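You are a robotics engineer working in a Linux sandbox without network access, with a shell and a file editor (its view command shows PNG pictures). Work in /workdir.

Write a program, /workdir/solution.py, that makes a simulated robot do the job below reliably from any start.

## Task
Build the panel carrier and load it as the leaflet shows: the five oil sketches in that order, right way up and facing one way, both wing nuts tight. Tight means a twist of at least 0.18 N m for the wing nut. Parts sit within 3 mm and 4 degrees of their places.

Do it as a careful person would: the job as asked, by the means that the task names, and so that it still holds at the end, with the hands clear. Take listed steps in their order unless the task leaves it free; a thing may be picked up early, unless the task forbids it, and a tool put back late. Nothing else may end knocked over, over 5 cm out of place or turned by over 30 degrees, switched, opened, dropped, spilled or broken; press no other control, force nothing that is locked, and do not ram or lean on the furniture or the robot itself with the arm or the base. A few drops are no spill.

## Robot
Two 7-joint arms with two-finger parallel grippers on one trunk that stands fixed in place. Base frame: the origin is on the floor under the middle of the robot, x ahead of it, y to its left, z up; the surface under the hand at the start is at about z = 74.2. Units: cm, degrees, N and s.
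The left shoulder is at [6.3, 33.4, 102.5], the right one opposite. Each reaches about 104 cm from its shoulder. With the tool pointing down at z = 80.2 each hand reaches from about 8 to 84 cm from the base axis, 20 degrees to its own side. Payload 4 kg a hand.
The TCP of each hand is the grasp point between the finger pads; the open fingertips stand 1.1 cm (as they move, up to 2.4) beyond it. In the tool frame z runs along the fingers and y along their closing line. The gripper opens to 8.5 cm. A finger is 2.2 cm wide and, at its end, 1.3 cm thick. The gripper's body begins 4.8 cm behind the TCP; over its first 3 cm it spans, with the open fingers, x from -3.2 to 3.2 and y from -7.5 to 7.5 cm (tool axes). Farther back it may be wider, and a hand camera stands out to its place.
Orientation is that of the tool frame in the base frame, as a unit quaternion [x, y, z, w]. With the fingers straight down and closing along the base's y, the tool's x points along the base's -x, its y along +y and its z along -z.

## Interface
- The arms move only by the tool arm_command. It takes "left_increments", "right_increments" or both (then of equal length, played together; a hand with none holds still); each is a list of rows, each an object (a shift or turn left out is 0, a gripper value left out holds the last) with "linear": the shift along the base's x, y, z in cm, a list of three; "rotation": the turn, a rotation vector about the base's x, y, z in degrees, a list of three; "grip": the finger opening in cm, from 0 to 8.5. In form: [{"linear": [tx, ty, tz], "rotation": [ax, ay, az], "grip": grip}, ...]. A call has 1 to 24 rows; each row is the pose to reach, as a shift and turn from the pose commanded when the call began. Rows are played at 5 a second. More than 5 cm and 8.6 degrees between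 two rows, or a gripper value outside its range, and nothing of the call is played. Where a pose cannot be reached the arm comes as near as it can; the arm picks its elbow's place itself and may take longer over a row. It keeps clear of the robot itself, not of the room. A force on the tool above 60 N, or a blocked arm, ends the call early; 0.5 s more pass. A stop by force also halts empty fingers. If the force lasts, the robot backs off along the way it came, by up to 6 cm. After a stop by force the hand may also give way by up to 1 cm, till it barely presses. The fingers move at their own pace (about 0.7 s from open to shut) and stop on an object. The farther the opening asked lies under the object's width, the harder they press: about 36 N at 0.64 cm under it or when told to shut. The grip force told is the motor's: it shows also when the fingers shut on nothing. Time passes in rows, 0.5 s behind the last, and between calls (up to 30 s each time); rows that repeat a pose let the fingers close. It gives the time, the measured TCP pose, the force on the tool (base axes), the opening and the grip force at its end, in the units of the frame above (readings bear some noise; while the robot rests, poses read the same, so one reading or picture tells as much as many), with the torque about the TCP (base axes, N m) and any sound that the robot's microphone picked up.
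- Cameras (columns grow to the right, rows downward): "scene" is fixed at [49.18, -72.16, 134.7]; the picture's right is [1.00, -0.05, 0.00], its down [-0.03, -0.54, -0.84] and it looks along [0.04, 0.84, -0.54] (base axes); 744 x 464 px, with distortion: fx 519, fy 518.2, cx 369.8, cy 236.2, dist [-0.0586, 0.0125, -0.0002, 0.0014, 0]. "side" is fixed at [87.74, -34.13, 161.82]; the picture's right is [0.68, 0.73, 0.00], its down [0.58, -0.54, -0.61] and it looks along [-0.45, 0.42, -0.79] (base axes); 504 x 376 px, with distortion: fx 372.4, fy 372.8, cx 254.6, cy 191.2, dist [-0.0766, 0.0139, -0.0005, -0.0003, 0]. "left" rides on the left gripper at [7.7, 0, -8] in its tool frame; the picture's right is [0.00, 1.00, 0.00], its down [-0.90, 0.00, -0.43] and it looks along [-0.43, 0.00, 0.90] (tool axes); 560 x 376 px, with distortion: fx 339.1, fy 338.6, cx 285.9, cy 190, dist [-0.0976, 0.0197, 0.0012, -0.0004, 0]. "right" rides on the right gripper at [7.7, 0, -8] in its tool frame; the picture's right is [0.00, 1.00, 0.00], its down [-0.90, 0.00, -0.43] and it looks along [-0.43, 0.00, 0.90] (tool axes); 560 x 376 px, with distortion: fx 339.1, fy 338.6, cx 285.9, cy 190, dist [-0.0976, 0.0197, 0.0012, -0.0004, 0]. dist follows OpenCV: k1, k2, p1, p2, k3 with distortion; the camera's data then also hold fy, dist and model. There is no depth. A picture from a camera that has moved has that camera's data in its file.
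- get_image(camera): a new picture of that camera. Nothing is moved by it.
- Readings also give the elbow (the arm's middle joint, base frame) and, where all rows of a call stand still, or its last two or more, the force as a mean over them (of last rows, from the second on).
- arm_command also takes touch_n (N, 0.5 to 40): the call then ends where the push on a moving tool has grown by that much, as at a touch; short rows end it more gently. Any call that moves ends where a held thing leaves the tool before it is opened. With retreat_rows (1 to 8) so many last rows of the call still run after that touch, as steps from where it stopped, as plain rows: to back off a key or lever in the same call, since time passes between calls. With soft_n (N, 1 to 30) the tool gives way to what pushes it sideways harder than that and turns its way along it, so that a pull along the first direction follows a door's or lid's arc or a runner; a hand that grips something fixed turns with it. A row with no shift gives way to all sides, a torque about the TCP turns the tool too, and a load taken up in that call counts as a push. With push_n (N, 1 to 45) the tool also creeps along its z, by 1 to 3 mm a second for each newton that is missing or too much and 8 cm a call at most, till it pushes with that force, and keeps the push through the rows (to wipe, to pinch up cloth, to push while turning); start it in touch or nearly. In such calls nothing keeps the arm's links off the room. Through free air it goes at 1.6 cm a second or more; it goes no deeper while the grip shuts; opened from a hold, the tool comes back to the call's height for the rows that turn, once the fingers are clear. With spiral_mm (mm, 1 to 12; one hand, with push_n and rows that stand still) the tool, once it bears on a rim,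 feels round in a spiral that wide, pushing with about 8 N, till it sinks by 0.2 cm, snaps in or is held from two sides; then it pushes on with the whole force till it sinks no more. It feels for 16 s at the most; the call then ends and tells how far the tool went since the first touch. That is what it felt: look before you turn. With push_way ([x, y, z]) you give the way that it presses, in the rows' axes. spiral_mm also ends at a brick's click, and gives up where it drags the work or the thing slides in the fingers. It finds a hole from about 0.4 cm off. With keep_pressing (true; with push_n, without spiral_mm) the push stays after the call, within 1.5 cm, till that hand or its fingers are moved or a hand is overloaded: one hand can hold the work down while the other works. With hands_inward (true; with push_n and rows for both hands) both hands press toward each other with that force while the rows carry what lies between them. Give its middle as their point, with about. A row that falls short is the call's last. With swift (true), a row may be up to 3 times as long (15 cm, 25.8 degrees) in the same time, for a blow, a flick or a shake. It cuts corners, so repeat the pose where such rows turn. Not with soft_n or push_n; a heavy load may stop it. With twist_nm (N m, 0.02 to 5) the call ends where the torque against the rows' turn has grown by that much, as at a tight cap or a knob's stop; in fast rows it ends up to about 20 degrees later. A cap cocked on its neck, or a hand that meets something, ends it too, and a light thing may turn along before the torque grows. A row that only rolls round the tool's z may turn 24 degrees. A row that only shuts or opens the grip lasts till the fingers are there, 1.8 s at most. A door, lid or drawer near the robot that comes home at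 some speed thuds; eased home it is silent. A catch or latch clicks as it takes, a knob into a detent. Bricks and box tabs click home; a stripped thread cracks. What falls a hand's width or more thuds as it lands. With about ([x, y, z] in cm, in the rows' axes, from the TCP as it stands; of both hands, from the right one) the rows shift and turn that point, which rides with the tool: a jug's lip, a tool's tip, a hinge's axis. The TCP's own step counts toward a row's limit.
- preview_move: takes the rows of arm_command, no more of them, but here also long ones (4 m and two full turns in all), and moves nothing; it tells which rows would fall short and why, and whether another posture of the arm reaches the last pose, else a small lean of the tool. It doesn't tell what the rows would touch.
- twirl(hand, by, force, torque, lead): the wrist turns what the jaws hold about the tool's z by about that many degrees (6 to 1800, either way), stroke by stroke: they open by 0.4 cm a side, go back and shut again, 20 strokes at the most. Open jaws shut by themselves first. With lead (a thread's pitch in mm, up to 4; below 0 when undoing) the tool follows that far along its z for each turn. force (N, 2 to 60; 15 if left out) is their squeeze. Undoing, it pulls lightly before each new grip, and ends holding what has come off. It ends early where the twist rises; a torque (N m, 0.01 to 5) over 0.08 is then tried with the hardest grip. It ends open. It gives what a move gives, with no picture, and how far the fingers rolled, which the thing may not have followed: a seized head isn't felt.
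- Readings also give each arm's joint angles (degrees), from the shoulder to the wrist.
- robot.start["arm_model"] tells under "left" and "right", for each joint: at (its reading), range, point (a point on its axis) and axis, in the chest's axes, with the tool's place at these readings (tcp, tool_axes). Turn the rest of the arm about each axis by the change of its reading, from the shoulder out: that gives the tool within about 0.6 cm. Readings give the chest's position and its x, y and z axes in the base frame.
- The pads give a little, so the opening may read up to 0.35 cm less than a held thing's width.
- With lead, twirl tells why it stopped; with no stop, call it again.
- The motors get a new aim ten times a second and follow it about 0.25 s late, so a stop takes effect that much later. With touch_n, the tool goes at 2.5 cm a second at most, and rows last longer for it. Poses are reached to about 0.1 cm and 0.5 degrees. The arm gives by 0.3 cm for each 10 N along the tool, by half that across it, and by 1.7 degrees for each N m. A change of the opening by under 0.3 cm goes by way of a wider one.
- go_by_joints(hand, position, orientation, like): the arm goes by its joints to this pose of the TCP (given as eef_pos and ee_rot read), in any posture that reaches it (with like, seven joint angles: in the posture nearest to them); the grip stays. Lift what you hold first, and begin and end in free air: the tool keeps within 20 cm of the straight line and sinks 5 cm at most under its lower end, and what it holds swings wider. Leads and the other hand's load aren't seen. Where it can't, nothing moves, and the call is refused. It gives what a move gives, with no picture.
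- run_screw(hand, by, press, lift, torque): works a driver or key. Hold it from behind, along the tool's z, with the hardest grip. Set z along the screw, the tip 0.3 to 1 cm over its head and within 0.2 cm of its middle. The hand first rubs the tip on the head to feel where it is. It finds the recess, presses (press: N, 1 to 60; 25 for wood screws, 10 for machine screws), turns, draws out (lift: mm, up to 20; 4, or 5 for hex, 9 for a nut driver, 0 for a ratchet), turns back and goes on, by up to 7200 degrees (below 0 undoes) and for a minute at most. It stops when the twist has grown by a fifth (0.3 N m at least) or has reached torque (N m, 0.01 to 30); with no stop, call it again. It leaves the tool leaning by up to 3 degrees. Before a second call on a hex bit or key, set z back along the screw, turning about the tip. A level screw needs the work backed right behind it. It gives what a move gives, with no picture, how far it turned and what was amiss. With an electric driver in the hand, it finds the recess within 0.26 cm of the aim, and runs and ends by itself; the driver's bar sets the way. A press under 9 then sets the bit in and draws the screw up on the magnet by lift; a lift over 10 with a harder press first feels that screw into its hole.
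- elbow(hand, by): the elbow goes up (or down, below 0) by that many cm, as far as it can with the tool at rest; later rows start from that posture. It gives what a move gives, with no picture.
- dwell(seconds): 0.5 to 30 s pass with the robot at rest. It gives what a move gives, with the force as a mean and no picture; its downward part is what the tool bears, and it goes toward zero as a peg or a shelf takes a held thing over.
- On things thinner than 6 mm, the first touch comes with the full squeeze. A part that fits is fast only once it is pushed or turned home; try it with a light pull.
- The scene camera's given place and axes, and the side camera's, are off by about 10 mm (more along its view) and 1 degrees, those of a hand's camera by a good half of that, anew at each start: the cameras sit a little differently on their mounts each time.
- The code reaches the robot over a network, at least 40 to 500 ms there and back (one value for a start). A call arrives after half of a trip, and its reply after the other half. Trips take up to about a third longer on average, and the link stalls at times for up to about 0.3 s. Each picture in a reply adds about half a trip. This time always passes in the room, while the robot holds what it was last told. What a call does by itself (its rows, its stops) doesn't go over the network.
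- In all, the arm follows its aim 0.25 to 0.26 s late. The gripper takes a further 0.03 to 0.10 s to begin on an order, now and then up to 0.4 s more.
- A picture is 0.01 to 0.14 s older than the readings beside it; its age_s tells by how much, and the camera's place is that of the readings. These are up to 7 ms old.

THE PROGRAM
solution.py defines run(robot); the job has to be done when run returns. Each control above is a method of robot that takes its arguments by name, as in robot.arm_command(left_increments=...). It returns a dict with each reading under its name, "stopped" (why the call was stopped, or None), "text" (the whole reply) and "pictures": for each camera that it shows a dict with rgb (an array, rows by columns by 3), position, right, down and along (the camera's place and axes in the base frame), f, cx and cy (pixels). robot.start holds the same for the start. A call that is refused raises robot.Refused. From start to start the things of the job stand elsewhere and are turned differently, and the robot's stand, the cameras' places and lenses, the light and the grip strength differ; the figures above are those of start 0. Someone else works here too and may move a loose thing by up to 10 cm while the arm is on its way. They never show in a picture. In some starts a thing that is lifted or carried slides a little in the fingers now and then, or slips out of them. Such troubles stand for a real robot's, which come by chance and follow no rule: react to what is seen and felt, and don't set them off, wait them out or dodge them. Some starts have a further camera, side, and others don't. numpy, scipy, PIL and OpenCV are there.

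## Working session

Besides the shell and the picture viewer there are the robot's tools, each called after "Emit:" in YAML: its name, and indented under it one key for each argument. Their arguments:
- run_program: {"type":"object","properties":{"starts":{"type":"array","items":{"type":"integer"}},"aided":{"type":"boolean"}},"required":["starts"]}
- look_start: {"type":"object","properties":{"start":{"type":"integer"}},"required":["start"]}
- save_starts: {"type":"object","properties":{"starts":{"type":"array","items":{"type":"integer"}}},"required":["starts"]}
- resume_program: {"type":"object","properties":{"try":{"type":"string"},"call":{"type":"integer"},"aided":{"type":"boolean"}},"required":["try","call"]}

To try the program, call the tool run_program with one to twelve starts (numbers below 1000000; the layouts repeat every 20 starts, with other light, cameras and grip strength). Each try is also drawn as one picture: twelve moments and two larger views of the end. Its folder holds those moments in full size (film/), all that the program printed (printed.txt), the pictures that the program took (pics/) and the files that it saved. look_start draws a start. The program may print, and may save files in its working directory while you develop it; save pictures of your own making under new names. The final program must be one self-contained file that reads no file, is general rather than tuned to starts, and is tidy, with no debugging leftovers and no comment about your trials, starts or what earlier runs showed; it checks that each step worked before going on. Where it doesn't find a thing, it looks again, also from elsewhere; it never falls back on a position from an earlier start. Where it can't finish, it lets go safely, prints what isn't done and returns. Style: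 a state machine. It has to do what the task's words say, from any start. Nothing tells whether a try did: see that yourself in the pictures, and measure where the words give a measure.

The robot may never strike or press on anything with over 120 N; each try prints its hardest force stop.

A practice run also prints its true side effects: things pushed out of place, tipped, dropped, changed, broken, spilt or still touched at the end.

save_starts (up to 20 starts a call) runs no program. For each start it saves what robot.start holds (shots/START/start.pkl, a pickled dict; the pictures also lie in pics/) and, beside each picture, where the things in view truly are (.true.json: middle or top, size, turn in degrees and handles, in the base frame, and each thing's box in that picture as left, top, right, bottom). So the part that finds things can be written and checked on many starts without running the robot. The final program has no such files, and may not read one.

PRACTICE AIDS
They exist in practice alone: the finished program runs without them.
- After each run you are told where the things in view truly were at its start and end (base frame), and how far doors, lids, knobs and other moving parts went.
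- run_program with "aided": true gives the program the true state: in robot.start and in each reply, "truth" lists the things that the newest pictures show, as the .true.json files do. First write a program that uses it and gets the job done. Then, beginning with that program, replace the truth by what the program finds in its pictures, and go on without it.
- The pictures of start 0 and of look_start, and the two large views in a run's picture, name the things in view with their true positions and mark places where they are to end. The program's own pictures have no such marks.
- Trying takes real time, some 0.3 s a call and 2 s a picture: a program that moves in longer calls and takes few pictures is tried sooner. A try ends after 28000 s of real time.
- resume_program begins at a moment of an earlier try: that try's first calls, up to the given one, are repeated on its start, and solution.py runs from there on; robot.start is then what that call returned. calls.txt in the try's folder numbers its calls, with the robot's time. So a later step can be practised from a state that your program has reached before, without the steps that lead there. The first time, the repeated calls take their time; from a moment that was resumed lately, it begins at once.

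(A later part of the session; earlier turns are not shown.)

```bash
cd /workdir; cat src/d_hand.py src/f_plan.py
```

```text
# ---------------------------------------------------------------- moving a hand

DOWN = pose(turn=(0, 180, 0))
ROWS_PER_CALL = 20
EASY_REACH, FULL_REACH, LEAST_REACH = 69.0, 73.0, 27.0


def pointing_down(position, yaw, pitch=0.0):
    """A tool pose with the fingers down. At yaw 0 the camera is on the -x side; pitch -25 aims it straight down."""
    return upright(position, yaw) @ pose(turn=(0, -pitch, 0)) @ DOWN


def lean_and_yaw(tool):
    """Splits a tool's orientation into a yaw about the vertical and the lean (a rotation vector) that follows it."""
    axis = np.cross(-UP, tool[:3, 2])
    lean = unit(axis) * math.degrees(math.atan2(np.linalg.norm(axis), -tool[2, 2]))
    return lean, yaw_of(pose(turn=-lean) @ tool @ DOWN)


class Hand:
    """One arm with its gripper and camera."""

    def __init__(self, robot, name):
        self.robot, self.name = robot, name
        self.side = 1 if name == 'left' else -1
        start = robot.start
        model = start['arm_model'][name]
        chest = from_axes(start['chest position'], start['chest axes'])
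        self.shoulder = apply(chest, model['point'][1])
        self.roll_sign = -np.sign(np.dot(model['axis'][6], model['tool_axes'][2]))
        self.reading, self.bias = start, np.eye(4)
        self.eye = Eye(CAMERA_MOUNT)

    def read_pose(self):
        matrix = pose(self.reading[self.name + '_eef_pos'])
        matrix[:3, :3] = Rotation.from_quat(self.reading[self.name + '_ee_rot']).as_matrix()
        return matrix

    @property
    def tool(self):
        """The tool's pose as read, less the small bias that the last picture's camera pose showed."""
        return self.read_pose() @ self.bias

    @property
    def opening(self):
        return self.reading[self.name + '_width']

    @property
    def force(self):
        return np.array(self.reading.get(self.name + '_mean force') or self.reading[self.name + '_ft_force'])

    @property
    def torque(self):
        return np.array(self.reading[self.name + '_wrist_torque'])

    @property
    def wrist(self):
        """About the present twist, told by the last joint and so not limited to one turn."""
        return 180 + self.roll_sign * self.reading[self.name + '_joint angles'][6]

    def stretch(self, tool):
        """The distance from the shoulder to the wrist at a tool pose."""
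        return float(np.linalg.norm(apply(tool, (0, 0, -WRIST_BACK)) - self.shoulder))

    def bearing(self, position):
        return math.degrees(math.atan2(position[1] - self.shoulder[1], position[0] - self.shoulder[0]))

    def twist(self, tool):
        """The tool's yaw from the arm's bearing, 0 to 360: the wrist's range ends near both of these."""
        return (lean_and_yaw(tool)[1] - self.bearing(tool[:3, 3])) % 360

    def within_reach(self, tool):
        """The pose, leaned outward as far as the arm needs to reach it easily."""
        axis = unit(np.cross(tool[:3, 3] - self.shoulder, UP))
        for lean in range(0, 61):
            leaned = pose(tool[:3, 3], lean * axis) @ pose(-tool[:3, 3]) @ tool
            if self.stretch(leaned) <= EASY_REACH:
                break
        return leaned

    def path(self, target, step, turn_step):
        """Poses from the present one to the target; the wrist turns the way that its range allows."""
        twist = self.wrist + wrap(self.twist(self.tool) - self.wrist)
        here, there = self.tool[:3, 3], target[:3, 3]
        (lean, yaw), (new_lean, new_yaw) = lean_and_yaw(self.tool), lean_and_yaw(target)
        turn = wrap(new_yaw - yaw)
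        if abs(turn) > 12 or distance(self.tool, target) > 5:
            turn = self.twist(target) + self.bearing(there) - twist - self.bearing(here)
        count = max(1, math.ceil(np.linalg.norm(there - here) / step),
                    math.ceil(math.hypot(turn, np.linalg.norm(new_lean - lean)) / turn_step))
        return [pose(here + share * (there - here), lean + share * (new_lean - lean))
                @ pointing_down((0, 0, 0), yaw + share * turn) for share in np.arange(1, count + 1) / count]

    def play(self, poses, grip=None, **options):
        """One call through these poses. Returns why it was stopped, or None."""
        tool = self.tool
        rows = [{'linear': (p[:3, 3] - tool[:3, 3]).tolist(), 'rotation': turn_of(p @ inverse(tool)).tolist()}
                for p in poses]
        if grip is not None:
            for row in rows:
                row['grip'] = float(grip)
        self.reading = self.robot.arm_command(**{self.name + '_increments': rows}, **options)
        stopped = self.reading['stopped']
        miss = inverse(poses[-1]) @ self.tool
        if not stopped and (np.linalg.norm(miss[:3, 3]) > 0.8 or np.linalg.norm(turn_of(miss)) > 3):
            stopped = 'fell short'
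        return stopped

    def move(self, target, grip=None, step=3.5, turn_step=8.0, rest=1, **options):
        """Goes straight to a pose. Returns why it was stopped, or None."""
        poses = self.path(target, step, turn_step)
        calls = math.ceil(len(poses) / ROWS_PER_CALL)
        for k in range(calls):
            part = poses[k * len(poses) // calls:(k + 1) * len(poses) // calls]
            stopped = self.play(part + part[-1:] * (rest if k == calls - 1 else 0), grip, **options)
            if stopped:
                return stopped
        return None

    def shift(self, by, **options):
        return self.move(pose(by) @ self.tool, **options)

    def roll(self, by, step, **options):
        """Turns the downward tool about the vertical, counterclockwise from above for by > 0."""
        count = math.ceil(abs(by) / step)
        return self.play([self.tool @ upright((0, 0, 0), -by * (k + 1) / count) for k in range(count)], **options)

    def set_grip(self, opening):
        return self.play([self.tool] * 2, opening)

    def view(self):
        picture = self.robot.get_image(camera=self.name)['pictures'][self.name]
        view = View(picture, self.eye, self.opening)
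        bias = inverse(self.read_pose()) @ view.tool
        if np.linalg.norm(bias[:3, 3]) < 0.2 and np.linalg.norm(turn_of(bias)) < 0.5:
            self.bias = bias
        return view

    def viewpoint(self, target, yaw, pitch, span):
        """The tool pose from which the camera has the target a little above the picture's middle, at that distance."""
        camera = pointing_down((0, 0, 0), yaw, pitch) @ self.eye.mount
        return pointing_down(np.asarray(target) - apply(camera, span * unit((0, -0.1, 1))), yaw, pitch)


# ---------------------------------------------------------------- choosing a hand and a grasp

STROKE_START = 280.0


class Grip:
    """One way to hold a kind of part.

    width: between the pads; opening: to come down with; tips: the fingertips' height over the part's foot;
    yaws, pitches: turns of the hand about the vertical and about its closing line;
    overhang: how far from the part's middle the camera has to stand to see the part's end;
    aside: a level shift of the tool, in its own axes, from which the seat is in plain view.
    """

    def __init__(self, width, opening, tips, pitches=(0,), yaws=(0, 180), overhang=0.0, aside=(-4, 0, 0)):
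        self.width, self.opening, self.tips = width, opening, tips
        self.pitches, self.yaws, self.overhang, self.aside = pitches, yaws, overhang, aside
        self.hand_shape = Shape(hand_solids(opening), spacing=0.7)

    def grasps(self):
        """Tool poses in the part's frame, each with a cost."""
        for pitch, yaw in itertools.product(self.pitches, self.yaws):
            tool = pointing_down((0, 0, 0), 0, pitch)
            tool[:3, 3] = self.tips * UP - apply(tool, (0, 0, fingertip(self.width)))
            tool[0, 3] -= max(0.0, self.overhang + apply(tool, CAMERA_MOUNT[:3, 3])[0])
            yield upright((0, 0, 0), yaw) @ tool, abs(pitch) / 5


# The first grip of each kind is the one for fitting; the others only serve to fetch a part from an awkward place.
GRIPS = {
    BOARD: [Grip(2.4, 4.2, BOARD_TOP - 3.4, (0, 15, -10), aside=(-7, 0, 0)),
            Grip(2.4, 4.2, BOARD_TOP - 3.4, (30, -25))],
    SKETCH: [Grip(0.4, 2.2, SKETCH_TOP - 1.6, (0, 12, 24, -10), overhang=9.2, aside=(-3, 4, 0))],
    HANDLE: [Grip(3.0, 4.8, 0.25, overhang=9.4, aside=(0, 4, 0)),
             Grip(0.9, 3.0, GRIP_Z - 1.0, (0, 20, -20, 35))],
    NUT: [Grip(0.4, 2.2, 1.35),
          Grip(0.4, 2.2, 1.5, (15, -15, 30, -30)),
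          Grip(3.72, 5.2, 0.8, (0, 15, -15, 30, -30), yaws=(90, 270))],
}


def strain(hand, tool):
    """How ill a pose suits an arm; infinite where the arm cannot take it."""
    stretch, twist = hand.stretch(tool), abs(hand.twist(tool) - 180)
    if not LEAST_REACH < stretch < FULL_REACH or twist > 162:
        return math.inf
    return max(0, stretch - 62) ** 2 / 25 + max(0, 38 - stretch) ** 2 / 25 + (twist / 130) ** 4


class Transfer:
    """Taking a part with a hand and a grasp (a pose in the part's frame) to a seat in a host's frame."""

    def __init__(self, part, hand, grip, grasp, host, seat):
        self.part, self.hand, self.grip, self.grasp, self.host, self.seat = part, hand, grip, grasp, host, seat
        self.cost = 0.0

    @property
    def fitting(self):
        return self.host.shape is BASE

    @property
    def entry(self):
        """How far over its seat the part first meets what guides it."""
        if not self.fitting:
            return STAND.high[2] - SLOT_Z if self.part.colour else 0.0
        return (HOUSING_Z + BOARD_TOP if self.part.colour else ROD_TOP) - self.seat[2, 3]

    def take(self, height=0.0):
        """The tool's pose for taking the part, raised by a height."""
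        return lifted(self.part.pose @ self.grasp, height)

    def put(self, height=0.0):
        """The tool's pose with the part in its seat, raised by a height."""
        return lifted(self.host.pose @ self.seat @ self.grasp, height)

    def held_pose(self):
        return self.hand.tool @ inverse(self.grasp)

    def misfit(self):
        """The held part's pose in the frame of its seat."""
        return inverse(self.host.pose @ self.seat) @ self.held_pose()

    def put_strain(self):
        cost = strain(self.hand, self.put(self.entry + 0.8))
        if self.fitting and self.part.shape is NUT:
            cost += abs(self.hand.twist(self.put()) - STROKE_START) / 10
        return cost

    def cramp(self, scene, tool, *left_out):
        """How little room the open hand has on its way down to a pose; infinite where it has none."""
        room = min(scene.room(self.grip.hand_shape, lifted(tool, height), self.part, *left_out)
                   for height in (0, 3, 6, 10))
        return 30 * max(0.0, 1.0 - room) if room > 0.2 else math.inf


def plan(scene, hands, part, host, seats, grips):
    """The easiest transfer of a part to one of the seats, or None."""
    options = []
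    for hand, grip in itertools.product(hands, grips):
        for grasp, cost in grip.grasps():
            best = min((Transfer(part, hand, grip, grasp, host, seat) for seat in seats), key=Transfer.put_strain)
            best.cost = cost + best.put_strain() + max(strain(hand, best.take(height)) for height in (0, 3))
            if best.cost < math.inf:
                best.cost += best.cramp(scene, best.take()) + best.cramp(scene, best.put(), *scene.parts_of(host))
            if best.cost < math.inf:
                options.append(best)
    return min(options, key=lambda option: option.cost, default=None)


def next_parts(scene):
    """The parts of the leaflet's first step that is not done."""
    steps = [scene.boards, *([scene.sketches[colour]] for colour in scene.order), [scene.handle], scene.nuts]
    return next(filter(None, ([part for part in step if part not in scene.carrier] for step in steps)), [])


def free_seats(scene, part):
    """The places in the carrier that are open to a part, each as a list of poses that are equally right."""
    if part.shape is BOARD:
        seats = [[upright((side * (ROD_X + BORE_Y), 0, HOUSING_Z), side * 90)] for side in (-1, 1)]
    elif part.shape is NUT:
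        seats = [[upright((side * ROD_X, 0, NUT_SEAT_Z), yaw) for yaw in range(0, 360, 10)] for side in (-1, 1)]
    elif part.shape is HANDLE:
        seats = [[upright((0, 0, HOUSING_Z + BOARD_TOP), yaw) for yaw in (0, 180)]]
    else:
        seats = [[pose((0, (2 - scene.order.index(part.colour)) * GROOVE_PITCH, DECK_Z))]]
    filled = [other.pose for other in scene.carrier if other.shape is part.shape]
    return [poses for poses in seats if all(distance(scene.base.pose @ poses[0], place) > 1 for place in filled)]


def plan_fitting(scene, hands, parts):
    """The transfer of one of these like parts into the carrier that leaves the other one easy too, or None."""
    pairings = [[plan(scene, hands, part, scene.base, seats, GRIPS[part.shape][:1]) for part, seats in zip(parts, order)]
                for order in itertools.permutations(free_seats(scene, parts[0]))]
    best = min(pairings, key=lambda pairing: sum(option.cost if option else 1000 for option in pairing))
    return min(filter(None, best), key=lambda option: option.cost, default=None)


def free_spots(scene, part):
    """Upright poses on the table with room round the part, the nearest first. They lie among the other things."""
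    x, y = np.array([thing.pose[:2, 3] for thing in scene.others(scene.leaflet)]).T
    spots = [upright((a, b, scene.table_z), 0) for a in np.arange(x.min(), x.max() + 1, 3.0)
             for b in np.arange(y.min(), y.max() + 8, 3.0)]
    for spot in sorted(spots, key=lambda spot: distance(spot, part.pose)):
        for yaw in range(0, 360 if part.shape is BOARD else 180, 45):
            if scene.room(part.shape, spot @ upright((0, 0, 0), yaw), part) > 3:
                yield spot @ upright((0, 0, 0), yaw)


def plan_relay(scene, hands, part):
    """A transfer of the part to a spot on the table from which it can be fitted, or None."""
    origin = part.pose
    for spot in itertools.islice(free_spots(scene, part), 150):
        part.pose = spot
        onward = plan_fitting(scene, hands, [part])
        part.pose = origin
        if onward and onward.cramp(scene, spot @ onward.grasp) == 0:
            relay = plan(scene, hands, part, scene.table, [spot], GRIPS[part.shape])
            if relay:
                return relay
    return None
```

```bash
cd /workdir; cat src/e_scene.py; cat dev/devrun.py; cat dev/lv.py; cat dev/log.sh
```

```text
# ---------------------------------------------------------------- what stands where

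TABLE = ((18, -58), (84, 55))
# How far a guess may be off, along and about a thing's own axes.
ON_TABLE = (0.5, 0.5, 0.01, 0.02, 0.02, 5)
IN_STAND = (0.5, 0.5, 0.01, 0.2, 0.02, 5)
IN_CARRIER = (0.3, 0.3, 0.2, 0.3, 0.3, 2)
LEAST_SUPPORT = 0.4


class Look:
    """How a kind of thing is searched for: by a template of some cue at a level over its foot."""

    def __init__(self, cue, level, template, radius, yaws, least_score, foot=0.0, freedom=ON_TABLE):
        self.cue, self.level, self.template, self.radius, self.yaws = cue, level, template, radius, yaws
        self.least_score, self.foot, self.freedom = least_score, foot, freedom


LOOKS = {
    'base': Look('wood', 1.5, footprint(BASE, 1.0, 1.5), 14.5, (0, 180), 0.55),
    'board': Look('wood', BOARD_TOP, footprint(BOARD, 10.8, 1.0), 7.2, (0, 360), 0.55),
    'handle': Look('wood', BAR_TOP, footprint(HANDLE, 1.0, 1.0), 12.0, (0, 180), 0.5),
    'nut': Look('yellow', 1.3, footprint(NUT, 0.97, 1.2), 3.8, (0, 180), 0.45),
    'leaflet': Look('paper', 0.0, lower_edge, 24.5, (-135, -45), 0.6),
    **{colour: Look(colour, SKETCH_TOP, top_edge, 10.0, (0, 360), 0.5, SLOT_Z, IN_STAND) for colour in HUES},
}


def best_views(views, shape, place, count=6):
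    points = apply(place, shape.points[::7])
    merit = [view.unblocked(points).mean() / np.linalg.norm(view.camera()[:3, 3] - place[:3, 3]) ** 0.5
             for view in views]
    return [views[k] for k in np.argsort(merit)[::-1][:count] if merit[k] > 0.02]


def gap_between(shape, place, other):
    """About how far a shape at a place is from another thing."""
    relative = inverse(other.pose) @ place
    reach = np.linalg.norm(shape.corners, axis=1).max() + np.linalg.norm(other.shape.corners, axis=1).max()
    if np.linalg.norm(relative[:3, 3]) > reach + 5:
        return 5.0
    return min(other.shape.clearance(apply(relative, shape.points)).min(),
               shape.clearance(apply(inverse(relative), other.shape.points)).min())


class Scene:
    """The things of the job. The carrier is the base with all that has been fitted to it."""

    def __init__(self, table_z):
        self.table_z = table_z
        self.base, self.handle, self.leaflet = Thing('base', BASE), Thing('handle', HANDLE), Thing('leaflet', LEAFLET)
        self.boards = [Thing('board', BOARD) for _ in range(2)]
        self.nuts = [Thing('nut', NUT) for _ in range(2)]
        self.sketches = {colour: Thing(colour, SKETCH) for colour in HUES}
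        self.stand, self.table = Thing('stand', STAND), Thing('table', None, np.eye(4))
        self.sought = [*self.boards, self.handle, self.leaflet, *self.sketches.values(), *self.nuts]
        self.things = [self.base, self.stand, *self.sought]
        self.carrier, self.order, self.slots = [self.base], None, {}

    def parts_of(self, host):
        return self.carrier if host is self.base else [host]

    def others(self, *left_out):
        return [thing for thing in self.things if thing.pose is not None and thing not in left_out]

    def carrier_parts(self):
        return [Thing(part.name, part.shape, inverse(self.base.pose) @ part.pose) for part in self.carrier]

    def move_carrier(self, place):
        change = place @ inverse(self.base.pose)
        for part in self.carrier:
            part.pose = change @ part.pose

    def room(self, shape, place, *left_out):
        return min(gap_between(shape, place, thing) for thing in self.others(*left_out))

    def paint_on(self, sketch, place, views, side):
        """How much of one face (side -1 or 1) of a sketch at that place shows its colour."""
        face = apply(place, [(x, 0.25 * side, z) for x in range(-6, 7) for z in (7, 8, 9)])
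        blockers = self.others(sketch)
        seen = [sample(view.cue(sketch.name), view.project(face)[None])[0][view.unblocked(face, blockers)]
                for view in views if side * apply(inverse(place), view.camera()[:3, 3])[1] > 3]
        seen = np.concatenate(seen + [np.zeros(0)])
        return float(seen.mean()) if len(seen) > 20 else 0.1

    def level(self, place, foot=0.0):
        return upright((*place[:2, 3], self.table_z + foot), yaw_of(place))

    def fit_loose(self, thing, guess, views):
        look = LOOKS[thing.name]
        return fit_edges(alone(thing.shape), self.level(guess, look.foot), views, look.freedom, self.others(thing),
                         colour=thing.colour)

    def fit_carrier(self, guess, views, *left_out):
        return fit_edges(self.carrier_parts(), self.level(guess), views, ON_TABLE, self.others(*self.carrier, *left_out))

    def guesses(self, thing, views, region):
        """The likely places of a loose thing in a region, with their scores, best first."""
        look = LOOKS[thing.name]
        z = self.table_z + look.foot + look.level
        found = [(score, self.level(place, look.foot))
                 for score, place in candidates(views, look.cue, z, look.template, look.radius, look.yaws, region)]
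        return [(score, place) for score, place in found if score > look.least_score and not self.taken(thing, place)]

    def search(self, thing, views, guesses):
        """The pose, near one of the guesses, that the views bear out best, or None."""
        if thing.colour and guesses:
            guesses = [(guesses[0][0], guesses[0][1] @ pose((along, 0, 0))) for along in (0, -1.3, 1.3)]
        found = []
        for score, place in guesses:
            fit = self.fit_loose(thing, place, best_views(views, thing.shape, place))
            if fit.support > LEAST_SUPPORT:
                found.append((score + fit.support, fit.pose))
            if len(found) == 3:
                break
        if not found:
            return None
        place = max(found, key=lambda entry: entry[0])[1]
        if thing.colour and self.paint_on(thing, place, views, 1) > self.paint_on(thing, place, views, -1):
            return place @ HALF_TURN
        return place

    def search_carrier(self, views, region=TABLE, *left_out):
        """Looks for the carrier by its base and by the tops of its boards. Returns whether it was found."""
        fits = []
        for shape, name in ((BASE, 'base'), (BOARD, 'board')):
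            look, parts = LOOKS[name], [part for part in self.carrier_parts() if part.shape is shape]
            if not parts:
                continue
            z = self.table_z + parts[0].pose[2, 3] + look.level
            for _, place in candidates(views, look.cue, z, look.template, look.radius, look.yaws, region, count=3):
                for turn in (np.eye(4), HALF_TURN):
                    guess = self.level(place @ inverse(parts[0].pose) @ turn)
                    fit = self.fit_carrier(guess, best_views(views, BASE, guess), *left_out)
                    if fit.support > LEAST_SUPPORT + 0.1:
                        turned = abs(yaw_of(inverse(self.base.pose) @ fit.pose))
                        fits.append((fit.support - 0.03 * turned / 180, fit.pose))
        if fits:
            self.move_carrier(max(fits, key=lambda entry: entry[0])[1])
        return bool(fits)

    def search_all(self, views):
        """Finds everything anew. Returns the names of the things that were not found."""
        loose = [thing for thing in self.sought if thing not in self.carrier]
        for thing in loose:
            thing.pose = None
        if self.base.pose is None:
            self.base.pose = np.eye(4)
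        if not self.search_carrier(views):
            return ['base']
        # The sketches hide one another, so all are placed roughly before any is fitted.
        rough = {sketch: self.guesses(sketch, views, TABLE) for sketch in loose if sketch.colour}
        for sketch, guesses in rough.items():
            sketch.pose = guesses[0][1] if guesses else None
        self.place_stand()
        for thing in loose:
            thing.pose = self.search(thing, views, rough[thing] if thing.colour else self.guesses(thing, views, TABLE))
        self.place_stand()
        return [thing.name for thing in loose if thing.pose is None]

    def place_stand(self):
        """The stand lies under its sketches: in their middle while it is full, and after that it moves with them."""
        inside = [sketch for sketch in self.sketches.values() if sketch.pose is not None and sketch not in self.carrier]
        if len(inside) == len(self.sketches):
            middle = np.median([sketch.pose[:2, 3] for sketch in inside], 0)
            self.stand.pose = upright((*middle, self.table_z), yaw_of(inside[0].pose))
            self.slots = {sketch: apply(inverse(self.stand.pose), sketch.pose[:3, 3]) for sketch in inside}
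        elif inside and self.slots:
            yaw = yaw_of(self.stand.pose) + wrap(yaw_of(inside[0].pose) - yaw_of(self.stand.pose), 180)
            self.stand.pose = upright(inside[0].pose[:3, 3], yaw) @ pose(-self.slots[inside[0]])

    def taken(self, thing, place):
        """Whether the thing at that place would lie inside another one."""
        core = apply(place, (thing.shape.solids[0] + thing.shape.solids[0].mean(0)) / 2)
        core = np.vstack([core, core.mean(0)])
        return any(other.shape.clearance(apply(inverse(other.pose), core)).min() < 0
                   for other in self.others(thing, self.stand))
"""Development wrapper: logs, counts calls and pickles the job at each state."""
import sys, pickle, os, time, traceback
sys.path.insert(0,'/workdir')
import carrier as C
import numpy as np
_play=C.Hand.play
def play(self,poses,*a,**k):
    r=_play(self,poses,*a,**k)
    if r=='fell short' and 'push_n' not in k: note(None,'FELL SHORT',poses[-1],self.tool,self.stretch(poses[-1]),self.twist(poses[-1]),self.reading[self.name+'_joint angles'],self.reading['text'][-250:])
    return r
C.Hand.play=play
np.set_printoptions(precision=2,suppress=True,linewidth=220)
class Counting:
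    def __init__(s,robot,n=0): s._r=robot; s.n=n; s.start=robot.start; s.Refused=robot.Refused; s.t=0; s.pics=0
    def __getattr__(s,k):
        f=getattr(s._r,k)
        def g(**kw):
            r=f(**kw); s.n+=1; s.t=r.get('t',s.t); s.pics+=k=='get_image'
            return r
        return g
    def __reduce__(s): return (int,(0,))
def fmt(w):
    if isinstance(w,np.ndarray) and w.shape==(4,4): return '['+' '.join(f'{v:.2f}' for v in w[:3,3])+' | '+' '.join(f'{v:.1f}' for v in C.turn_of(w))+']'
    if isinstance(w,float): return f'{w:.2f}'
    if isinstance(w,tuple): return '('+' '.join(map(fmt,w))+')'
    return str(w)
LOG=None; R=None; T0=time.time()
def note(self,*w):
    print(f'{R.n} p{R.pics}',*map(fmt,w),file=LOG,flush=True)
C.Job.note=note
def shape_names(): return {id(v):k for k,v in vars(C).items() if isinstance(v,C.Shape)}
class P(pickle.Pickler):
    def persistent_id(s,o): return shape_names().get(id(o)) if isinstance(o,C.Shape) else None
class U(pickle.Unpickler):
    def persistent_load(s,k): return getattr(C,k)
def load(f): return U(open(f,'rb')).load()
STATES='survey read_leaflet search choose pick carry insert seat release check set_down start_nut straddle stroke recover give_up finish inspect'.split()
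def main(robot,resume=None,hook=None):
    global LOG,R
    LOG=open('log.txt','w'); R=Counting(robot); state='survey'
    if resume:
        job,state,R.n=load(resume); job.robot=R
        for h in job.hands:
            h.robot=R
            if 'left_eef_pos' in robot.start:
                old=h.tool; h.reading=robot.start; note(job,'resume diff',C.inverse(old)@h.tool)
    else: job=C.Job(R)
    for name in [n for n in STATES if hasattr(C.Job,n)]:
        def wrap(f,name=name):
            def g(self):
                for h in self.hands: h.reading={k:v for k,v in h.reading.items() if k!='pictures'}
                P(open(f's{R.n:04d}_{name}.pkl','wb')).dump((self,name,R.n))
                note(self,'==',name,f't={R.t:.0f} real={time.time()-T0:.0f}')
                return f(self)
            return g
        setattr(C.Job,name,wrap(getattr(C.Job,name)))
    try:
        if hook: hook(job,state)
        else: job.run(state)
    except Exception:
        traceback.print_exc(file=LOG); LOG.flush()
    note(job,'== end',f't={R.t:.0f} real={time.time()-T0:.0f}')
import sys, json, glob
sys.path[:0]=['/workdir','/workdir/dev']
from carrier import *
import devrun
from devrun import fmt, load
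def rundir(n): return glob.glob(f'/workdir/runs/{n:03d}_*')[0]
def state(n,call):
    return load(sorted(glob.glob(f'{rundir(n)}/s{call:04d}_*.pkl'))[-1])[0]
def pics(n): return sorted(glob.glob(rundir(n)+'/pics/*.png'),key=lambda f:int(f.split('/')[-1].split('_')[0]))
def view(f,job,opening):
    d=json.load(open(f[:-4]+'.json')); d['rgb']=cv2.imread(f)[...,::-1]
    return View(d,[h for h in job.hands if h.name in f.split('/')[-1]][0].eye,opening)
def draw(v,parts,place,others=(),sc=2,im=None,col=(0,0,255)):
    if im is None: im=cv2.resize(v.rgb[...,::-1],None,fx=sc,fy=sc,interpolation=cv2.INTER_CUBIC)
    p=edge_samples(parts,place,v,others)[:,:3]
    for q in (v.project(apply(place,p))+.5)*sc-.5: cv2.circle(im,(int(round(q[0])),int(round(q[1]))),1,col,-1)
    return im
def rd(tag): return glob.glob(f'/workdir/runs/{tag}')[0]
def hp(tag):
    """hand pictures of a run; index = p number in log"""
    P=sorted(glob.glob(rd(tag)+'/pics/*.png'),key=lambda f:int(f.split('/')[-1].split('_')[0]))
    n0=sum(1 for f in P[:4] if ('scene' in f or 'side' in f))+2
    return [None]+P[n0:]
def st(tag,call):
    F=sorted(glob.glob(rd(tag)+'/s[0-9]*.pkl')); F=[f for f in F if int(f.split('/')[-1][1:5])<=call]
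    return load(max(F,key=lambda f:(int(f.split('/')[-1][1:5]),os.path.getmtime(f))))[0]
import os
def mont(ims,cols,out='a',sc=1):
    ims=[cv2.resize(i,None,fx=sc,fy=sc,interpolation=cv2.INTER_AREA) for i in ims]
    H=max(i.shape[0] for i in ims);W=max(i.shape[1] for i in ims); rows=(len(ims)+cols-1)//cols
    M=np.zeros((H*rows,W*cols,3),np.uint8)
    for k,i in enumerate(ims): M[k//cols*H:k//cols*H+i.shape[0],k%cols*W:k%cols*W+i.shape[1]]=i
    cv2.imwrite(f'/workdir/view/{out}.png',M)
# usage: log.sh rundir-glob [width]
cat /workdir/runs/$1/log.txt | sed -E 's/stopped in row ([0-9]+) \((left|right) hand\): the force on the tool changed[^[]*/T\1 /; s/stopped in row ([0-9]+) \((left|right) hand\): ([^;]*);[^[]*/S\1(\3) /; s/-0\.0+([ ]|\])/0\1/g; s/ 0\.0+([ ]|\])/ 0\1/g' | cut -c1-${2:-200}
```

```bash
cd /workdir; cat src/g_job.py
```

```text
# ---------------------------------------------------------------- the job

ORDER = ('purple', 'blue', 'green', 'yellow', 'red')
# (point on the table, twist, pitch, distance) for the left hand; the right one takes the mirror image.
SURVEY = [((54, 14), 40, -3, 47), ((44, 30), 100, -25, 44), ((46, 14), 140, 5, 32), ((50, 16), 180, -25, 45),
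          ((44, 26), 220, 0, 32), ((46, 6), 260, -25, 44), ((52, 24), 320, -10, 36)]
PARKED = np.array([32.0, 55.0, 110.0])
# Offsets (x, y, yaw) at which a part is tried in turn.
PROBES = [(0, 0, 0), (0, 0, 0), (0, 0.09, 0), (0, -0.09, 0), (0.12, 0, 0), (-0.12, 0, 0), (0, 0, 0.6), (0, 0, -0.6),
          (0.1, 0.12, 0), (-0.1, -0.12, 0), (-0.1, 0.12, 0), (0.1, -0.12, 0)]
SOCKET, SOCKET_TIPS, SOCKET_LAG = 1.2, 1.45, 21.0
TIGHT = 0.26
MOST_SETBACKS = 8


class Setback(Exception):
    """A step did not work out; the thing, if one is named, has to be looked for again."""

    def __init__(self, reason, thing=None):
        super().__init__(reason)
        self.thing = thing


class Job:
    """The state machine: each state is a method that returns the name of the next one."""

    def __init__(self, robot):
        self.robot = robot
        self.hands = [Hand(robot, name) for name in ('right', 'left')]
        self.scene = Scene(74.2)
        self.scene.order = ORDER
        self.hand, self.transfer, self.holding = self.hands[0], None, False
        self.tight, self.strokes = [], 0
        self.missing, self.setbacks, self.surveys = None, 0, 0

    def run(self, state='survey'):
        while state:
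            try:
                state = getattr(self, state)()
            except (Setback, self.robot.Refused) as trouble:
                print(f'{state}: {trouble}')
                self.note('SETBACK', state, trouble)
                self.missing = getattr(trouble, 'thing', None)
                self.setbacks += 1
                state = 'recover' if self.setbacks <= MOST_SETBACKS else None if state == 'give_up' else 'give_up'

    # ------------------------------------------------------------ moving about

    def use(self, hand):
        """Gets the other hand out of this one's way."""
        for other in self.hands:
            if other is not hand:
                self.park(other)
        self.hand = hand

    def park(self, hand):
        position = PARKED * (1, hand.side, 1)
        if np.linalg.norm(hand.tool[:3, 3] - position) > 3:
            self.hand = hand
            self.travel(pointing_down(position, hand.bearing(position) + np.clip(hand.wrist, 90, 270)))

    def overhead(self, tool):
        """The pose over this one at which the hand and its load clear everything on the table."""
        scene, load = self.scene, hand_solids(self.hand.opening)
        held = self.transfer.part if self.holding else None
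        if held:
            load.append(apply(inverse(self.transfer.grasp), held.shape.corners))
        tops = [apply(thing.pose, thing.shape.corners)[:, 2].max() for thing in scene.others(scene.leaflet, held)]
        level = max(tops + [scene.table_z + ROD_TOP]) + 2.0
        for _ in range(2):
            tool = self.hand.within_reach(lifted(tool, max(0.0, level - apply(tool, np.vstack(load))[:, 2].min())))
        return tool

    def go(self, target, **options):
        stopped = self.hand.move(target, **options)
        self.expect_held()
        if stopped:
            raise Setback(f'a move was stopped: {stopped}')

    def expect_held(self):
        if self.holding and not self.gripping():
            raise Setback(f'the {self.transfer.part.name} left the fingers', self.transfer.part)

    def rise(self):
        top = self.overhead(self.hand.tool)
        if top[2, 3] > self.hand.tool[2, 3] + 0.2:
            self.go(top, rest=0)

    def travel(self, target, grip=None):
        """Goes up, across and, feeling for anything in the way, down to a pose."""
        self.rise()
        top = self.overhead(target)
        high_enough = top[2, 3] < target[2, 3] + 0.2
        self.go(top, grip=grip, rest=2 if high_enough else 0)
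        if not high_enough:
            self.go(target, step=1.0, rest=2, touch_n=8)

    def gripping(self):
        return -0.3 < self.hand.opening - self.transfer.grip.width < 0.2

    # ------------------------------------------------------------ looking

    def look_from(self, target, twist, pitch, span):
        hand = self.hand
        self.travel(self.overhead(hand.viewpoint(target, hand.bearing(target) + twist, pitch, span)))
        return self.view()

    def view(self):
        view = self.hand.view()
        if self.holding:
            load = [apply(inverse(self.transfer.grasp), solid) for solid in self.transfer.part.shape.solids]
            view.fingers = Solids(view.fingers.solids + load)
        return view

    def see_loose(self, part, views):
        fit = self.scene.fit_loose(part, part.pose, views)
        self.note('loose', part.name, inverse(part.pose) @ fit.pose, fit.support, fit.cross_support)
        if fit.support < LEAST_SUPPORT:
            raise Setback(f'the {part.name} is not where it was', part)
        part.pose = fit.pose

    def see_carrier(self, views):
        scene = self.scene
        fit = scene.fit_carrier(scene.base.pose, views, *[self.transfer.part] * self.holding)
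        self.note('carrier', inverse(scene.base.pose) @ fit.pose, fit.support, fit.cross_support)
        if fit.support < LEAST_SUPPORT:
            raise Setback('the carrier is not where it was', scene.base)
        scene.move_carrier(fit.pose)

    def fit_held(self, view, freedom, reaches, slide=np.eye(4)):
        transfer = self.transfer
        part, pads = transfer.part, apply(transfer.grasp, (0, 0, 1.5))
        guess = view.tool @ inverse(transfer.grasp) @ pose(pads) @ slide @ pose(-pads)
        bare = copy.copy(view)
        bare.fingers = Solids(fingers(self.hand.opening))
        return fit_edges(alone(part.shape), guess, [bare], freedom, reaches=reaches, pivot=pads, colour=part.colour)

    def measure_held(self):
        """Measures how the part has come to lie in the fingers."""
        transfer, view = self.transfer, self.view()
        fit = self.fit_held(view, (0.2, 0.05, 0.03, 0.03, 0.1 if transfer.part.shape is NUT else 0.5, 0.1), (8, 6, 4, 3, 2, 2))
        self.note('held', transfer.grasp @ inverse(view.tool) @ fit.pose, fit.support, fit.cross_support)
        transfer.grasp = inverse(fit.pose) @ view.tool

    def see_held(self):
        """Takes a picture, and sees in it that the part has not slid."""
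        transfer, view = self.transfer, self.view()
        still = self.fit_held(view, (0.01, 0.005, 0.005, 0.01, 0.03, 0.01), (3, 2))
        freedom = (0.3, 0.005, 0.1, 0.01, 2, 0.01)
        slides = [pose(turn=(0, pitch, 0)) for pitch in (0, -4, 4, -8, 8)]
        fit = max((self.fit_held(view, freedom, (12, 8, 6, 4, 3, 2, 2), slide) for slide in slides), key=lambda fit: fit.support + fit.cross_support)
        self.note('still', still.support, still.cross_support, 'wide', transfer.grasp @ inverse(view.tool) @ fit.pose, fit.support, fit.cross_support)
        if fit.cross_support > still.cross_support + 0.25:
            self.note('SLID')
            transfer.grasp = inverse(fit.pose) @ view.tool
        return view

    # ------------------------------------------------------------ states: finding things

    def survey(self):
        """Looks over the whole table with both hands, each time from slightly different places."""
        scene, views, heights = self.scene, [], []
        offset = apply(upright((0, 0, 0), 140 * self.surveys), (5 * (self.surveys > 0), 0, 0))
        self.surveys += 1
        for hand in self.hands:
            self.use(hand)
            stops = [((x, y * hand.side, scene.table_z) + offset, 180 + hand.side * (twist - 180), pitch, span)
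                     for (x, y), twist, pitch, span in SURVEY]
            own = [self.look_from(*stop) for stop in sorted(stops, key=lambda stop: stop[1], reverse=bool(hand.wrist > 180))]
            views += own
            if not hand.eye.calibrated:
                result = calibrate(hand.eye, own, scene.table_z)
                self.note('calibration', hand.name, result)
                if not result:
                    raise Setback(f'the {hand.name} camera saw too little of the table')
                heights.append(result[0])
                hand.eye.calibrated = True
        if heights:
            scene.table_z = float(np.mean(heights))
        unseen = scene.search_all(views)
        self.note('found', *[(t.name, t.pose) for t in scene.things])
        if unseen:
            raise Setback(f'not found: {", ".join(unseen)}')
        self.choose_front()
        return 'choose'

    def choose_front(self):
        """Either long side of the empty carrier can be its front; takes the one that is easier to load."""
        scene = self.scene
        if any(part.colour for part in scene.carrier):
            return
        fronts = [scene.base.pose, scene.base.pose @ HALF_TURN]
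        costs = []
        for scene.base.pose in fronts:
            plans = [plan_fitting(scene, self.hands, [sketch]) for sketch in scene.sketches.values()]
            costs.append(sum(option.cost if option else 1000 for option in plans))
        scene.base.pose = fronts[np.argmin(costs)]

    def search(self):
        """Looks round the place where the missing thing was last seen."""
        scene, thing = self.scene, self.missing
        centre = np.r_[thing.pose[:2, 3], scene.table_z + 5]
        twists = sorted((70, 140, 220, 290), reverse=bool(self.hand.wrist > 180))
        views = [self.look_from(centre, twist, -15, 36) for twist in twists]
        region = centre[:2] - 16, centre[:2] + 16
        if thing is scene.base:
            if not scene.search_carrier(views, region, *[self.transfer.part] * self.holding):
                raise Setback('the carrier was not found nearby', thing if self.holding else None)
            return 'carry' if self.holding else 'choose'
        if thing.colour:
            return 'survey'
        place = scene.search(thing, views, scene.guesses(thing, views, region))
        self.note('search', thing.name, thing.pose, place)
        if place is None:
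            return 'survey'
        thing.pose = place
        return 'choose'

    # ------------------------------------------------------------ states: fitting a part

    def choose(self):
        scene = self.scene
        if any(nut in scene.carrier and nut not in self.tight for nut in scene.nuts):
            return 'straddle'
        parts = next_parts(scene)
        if not parts:
            return 'finish'
        self.transfer = plan_fitting(scene, self.hands, parts) or plan_relay(scene, self.hands, parts[0])
        if not self.transfer:
            raise Setback(f'no way was found to fit the {parts[0].name}')
        self.note('transfer', self.transfer.part.name, self.transfer.hand.name, self.transfer.part.pose, self.transfer.seat, self.transfer.grasp, self.transfer.cost)
        return 'pick'

    def pick(self):
        transfer = self.transfer
        hand, part, grip = transfer.hand, transfer.part, transfer.grip
        self.use(hand)
        over = part.shape.high[2] - grip.tips + 1.5
        self.travel(hand.within_reach(transfer.take(over + 7)), grip.opening)
        views = [self.view()]
        self.see_loose(part, views)
        self.go(transfer.take(over), step=1.0, rest=2, touch_n=6)
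        views.append(self.view())
        self.see_loose(part, views[1:])
        self.see_loose(part, views)
        self.go(transfer.take(over - 0.8), rest=0)
        if hand.move(transfer.take(), step=0.5, touch_n=4):
            raise Setback(f'the fingers met something beside the {part.name}', part)
        hand.set_grip(0)
        self.note('gripped', hand.opening, hand.reading[hand.name + '_grasp_force'], inverse(transfer.take()) @ hand.tool)
        if not self.gripping():
            raise Setback(f'the fingers did not close on the {part.name}', part)
        self.holding = True
        # The pads square the part up; only what lies in their plane is kept of the tool's error.
        error = inverse(transfer.take()) @ hand.tool
        transfer.grasp = transfer.grasp @ pose(error[:3, 3] * (1, 0, 1), turn_of(error) * (0, 1, 0))
        self.go(lifted(hand.tool, 2.5), step=1.0)
        self.measure_held()
        return 'carry' if transfer.fitting else 'set_down'

    def carry(self):
        """Takes the part over its seat, looking at the carrier from one side and from there."""
        transfer = self.transfer
        hover = transfer.put(transfer.entry + 0.6)
        aside = pointing_down((0, 0, 0), lean_and_yaw(hover)[1])[:3, :3] @ transfer.grip.aside
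        self.travel(self.overhead(pose(aside) @ hover))
        views = [self.see_held()]
        self.see_carrier(views)
        self.travel(transfer.put(transfer.entry + 0.6))
        views.append(self.see_held())
        self.see_carrier(views)
        return 'start_nut' if transfer.part.shape is NUT else 'insert'

    def line_up(self, offset=(0, 0, 0), tries=3):
        """Brings the part just over its way in, off by some x, y and yaw."""
        transfer = self.transfer
        seat = transfer.host.pose @ transfer.seat @ upright((*offset[:2], transfer.entry + 0.2), offset[2])
        for _ in range(tries):
            self.hand.move(seat @ transfer.grasp, touch_n=3)
            error = inverse(seat) @ transfer.held_pose()
            self.note('align', error, self.hand.reading['stopped'])
            if np.abs(error[:2, 3]).max() < 0.05 and np.abs(turn_of(error)).max() < 0.4:
                break

    def lower(self, by, step, touch):
        """Lowers the held part until it touches. Returns how far it then is over its seat."""
        stopped = self.hand.shift((0, 0, -by), step=step, touch_n=touch)
        self.note('lower', stopped, self.transfer.misfit(), self.hand.force, self.hand.torque)
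        self.expect_held()
        return self.transfer.misfit()[2, 3]

    def feel_round(self, push, width):
        self.hand.play([self.hand.tool] * 4, push_n=push, spiral_mm=width, push_way=[0, 0, -1])
        self.note('spiral', self.hand.reading['stopped'], self.transfer.misfit(), self.hand.force)
        self.expect_held()
        return self.transfer.misfit()[2, 3]

    def insert(self):
        """Probes lightly for the way in: a hard push on one caught end would turn the part in the fingers."""
        transfer = self.transfer
        for count, offset in enumerate(PROBES):
            self.line_up(offset, 2 if count else 3)
            height = self.lower(1.1, 0.12, 2)
            if height > transfer.entry - 0.5 and transfer.part.shape is BOARD:
                height = self.feel_round(6, 3)
            if height < transfer.entry - 0.5:
                return 'seat'
        raise Setback(f'the {transfer.part.name} did not go in')

    def seat(self):
        """Slides the part down into its seat; a board that stands on the housing's rim is wiggled in."""
        transfer, hand = self.transfer, self.hand
        for attempt in range(7):
            height = transfer.misfit()[2, 3]
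            if attempt and transfer.part.shape is BOARD and height < 1:
                wiggle = [upright((0, 0.15 * math.sin(4 * angle), 0), (1 + attempt) * math.sin(angle))
                          for angle in np.linspace(0, 2 * np.pi, 22)]
                seat = lifted(transfer.host.pose @ transfer.seat, height)
                hand.play([seat @ step @ transfer.grasp for step in wiggle], push_n=5, push_way=[0, 0, -1])
                self.note('wiggle', hand.reading['stopped'], transfer.misfit(), hand.force)
                self.go(transfer.put(transfer.misfit()[2, 3] + 0.3))
            elif attempt:
                self.go(transfer.put(height + 0.2))
            if self.lower(transfer.misfit()[2, 3] + 0.6, 0.4, 3.5) < 0.25:
                return 'release'
        raise Setback(f'the {transfer.part.name} did not go home')

    def release(self):
        scene, transfer = self.scene, self.transfer
        part = transfer.part
        self.hand.set_grip(0.9 if part.colour else transfer.grip.opening)
        self.holding = False
        part.pose = transfer.host.pose @ transfer.seat
        if transfer.fitting:
            scene.carrier.append(part)
        self.go(lifted(self.hand.tool, part.shape.high[2] - transfer.grip.tips + 3), step=1.0, rest=2)
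        return 'check' if transfer.fitting else 'choose'

    def check(self):
        """Sees that the part sits in its seat."""
        scene, part = self.scene, self.transfer.part
        views = [self.view()]
        self.see_carrier(views)
        fit = fit_edges(alone(part.shape), part.pose, views, IN_CARRIER, scene.others(part), colour=part.colour)
        self.note('check', part.name, inverse(part.pose) @ fit.pose, fit.support, fit.cross_support)
        self.setbacks = 0
        return 'choose'

    def set_down(self):
        """Stands the part on its spot outside the carrier."""
        transfer = self.transfer
        self.travel(transfer.put(transfer.entry + 1.5))
        self.see_held()
        self.line_up()
        self.lower(transfer.entry + 1.0, 0.15, 3)
        return 'release'

    # ------------------------------------------------------------ states: the wing nuts

    def start_nut(self):
        """Gives the nut its first half turn on the rod, and tries it with a light pull."""
        scene, transfer, hand = self.scene, self.transfer, self.hand
        self.line_up()
        if self.lower(1.1, 0.12, 2) < transfer.entry - 0.6:
            raise Setback('the nut missed the rod', scene.base)
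        self.feel_round(5, 2)
        hand.roll(-180, 10, push_n=4)
        self.note('turned', hand.reading['stopped'], transfer.misfit(), hand.force, hand.torque)
        held = hand.shift((0, 0, 0.8), step=0.1, touch_n=2.5)
        self.note('pull', held, transfer.misfit(), hand.force)
        if not (held and self.gripping()):
            raise Setback('the nut did not take the thread')
        transfer.part.pose = scene.base.pose @ transfer.seat @ upright((0, 0, transfer.entry - 0.15), yaw_of(transfer.misfit()))
        scene.carrier.append(transfer.part)
        self.holding, self.setbacks, self.strokes = False, 0, 0
        hand.set_grip(transfer.grip.opening)
        return 'straddle'

    def loose_nut(self):
        return next(nut for nut in self.scene.nuts if nut in self.scene.carrier and nut not in self.tight)

    def socket_pose(self, nut, height=0.0, turn=0.0):
        """The tool's pose with the fingers on both sides of the wings, and room in the wrist for a stroke."""
        tool = lifted(nut.pose, height + SOCKET_TIPS + fingertip(SOCKET)) @ pointing_down((0, 0, 0), turn)
        return tool if 160 < self.hand.twist(tool) <= 340 else tool @ HALF_TURN

    def straddle(self):
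        """Looks at the carrier and brings the open fingers down over the nut's wings."""
        hand, nut = self.hand, self.loose_nut()
        if distance(hand.tool, nut.pose) > 1:
            self.travel(self.socket_pose(nut, 1.5), 2.4)
        else:
            self.go(lifted(hand.tool, 1.6), grip=2.4, rest=0)
            self.go(self.socket_pose(nut, 1.5), rest=2)
        self.see_carrier([self.view()])
        for turn in (0, 60, -60):
            self.go(self.socket_pose(nut, 1.4, turn))
            if not hand.move(self.socket_pose(nut, 0, turn), step=0.35, touch_n=3):
                hand.set_grip(SOCKET)
                return 'stroke'
            self.go(lifted(hand.tool, 1.0), rest=0)
        raise Setback('the fingers did not get over the wings', self.scene.base)

    def stroke(self):
        """Turns the nut by half a turn, or until it resists."""
        hand, nut = self.hand, self.loose_nut()
        end = max(hand.twist(hand.tool) - 180 - SOCKET_LAG, 40)
        while (left := hand.twist(hand.tool) - end) > 5:
            stopped = hand.roll(-left, 20 if self.strokes < 7 else 9, twist_nm=0.12)
            self.note('stroke', self.strokes, stopped, inverse(nut.pose) @ hand.tool, hand.force, hand.torque, hand.opening)
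            if (stopped or abs(hand.torque[2]) > 0.1) and self.tighten():
                self.tight.append(nut)
                break
        self.strokes += 1
        sunk = min(THREAD_PITCH / 2, nut.pose[2, 3] - self.scene.table_z - NUT_SEAT_Z)
        nut.pose = upright(nut.pose[:3, 3] - sunk * UP, lean_and_yaw(hand.tool)[1] + SOCKET_LAG)
        if nut in self.tight:
            self.go(hand.tool, grip=2.4)
            self.go(lifted(hand.tool, 3), step=1.0)
            self.setbacks = 0
            return 'choose'
        if self.strokes > 40:
            raise Setback('the nut does not come tight')
        if self.strokes % 4 == 0:
            return 'straddle'
        hand.roll(SOCKET_LAG / 3, 8)
        self.go(lifted(hand.tool, 1.4), rest=0)
        hand.roll(hand.twist(self.socket_pose(nut)) - hand.twist(hand.tool), 22)
        self.go(self.socket_pose(nut, 1.3), rest=0)
        return 'straddle' if hand.move(self.socket_pose(nut), step=0.35, touch_n=3) else 'stroke'

    def tighten(self):
        """Turns on in small steps while the nut resists. Returns whether the twist reached the mark twice."""
        hand, twists = self.hand, []
        while hand.twist(hand.tool) > 15:
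            step = 1.5 if twists and twists[-1] > TIGHT else 4
            hand.play([hand.tool @ upright((0, 0, 0), step)] * 3)
            twists.append(abs(hand.torque[2]))
            self.note('step', hand.twist(hand.tool), hand.force, hand.torque, hand.opening)
            if len(twists) > 1 and (min(twists[-2:]) > TIGHT or max(twists[-2:]) < 0.08):
                return twists[-1] > TIGHT
        return False

    # ------------------------------------------------------------ states: trouble, and the end

    def recover(self):
        """Backs out of whatever went wrong, and has the scene looked at again."""
        hand = self.hand
        self.holding = self.holding and self.gripping()
        if not self.holding and self.transfer:
            hand.set_grip(max(hand.opening, self.transfer.grip.opening))
        self.rise()
        if self.missing:
            return 'search'
        if self.holding:
            return 'carry' if self.transfer.fitting else 'set_down'
        return 'survey'

    def give_up(self):
        """Puts a held part back where it was taken."""
        if self.holding and self.gripping():
            transfer = self.transfer
            transfer.host, transfer.seat = self.scene.table, transfer.part.pose
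            self.set_down()
            self.release()
        return 'finish'

    def finish(self):
        scene = self.scene
        undone = [f'{part.name} not fitted' for part in scene.sought if part not in scene.carrier + [scene.leaflet]]
        undone += ['nut not tight' for nut in scene.nuts if nut in scene.carrier and nut not in self.tight]
        print('Not done: ' + ', '.join(undone) if undone else 'The carrier is built and loaded, and both nuts are tight.')
        for hand in sorted(self.hands, key=lambda hand: hand is not self.hand):
            self.park(hand)


def run(robot):
    Job(robot).run()
```

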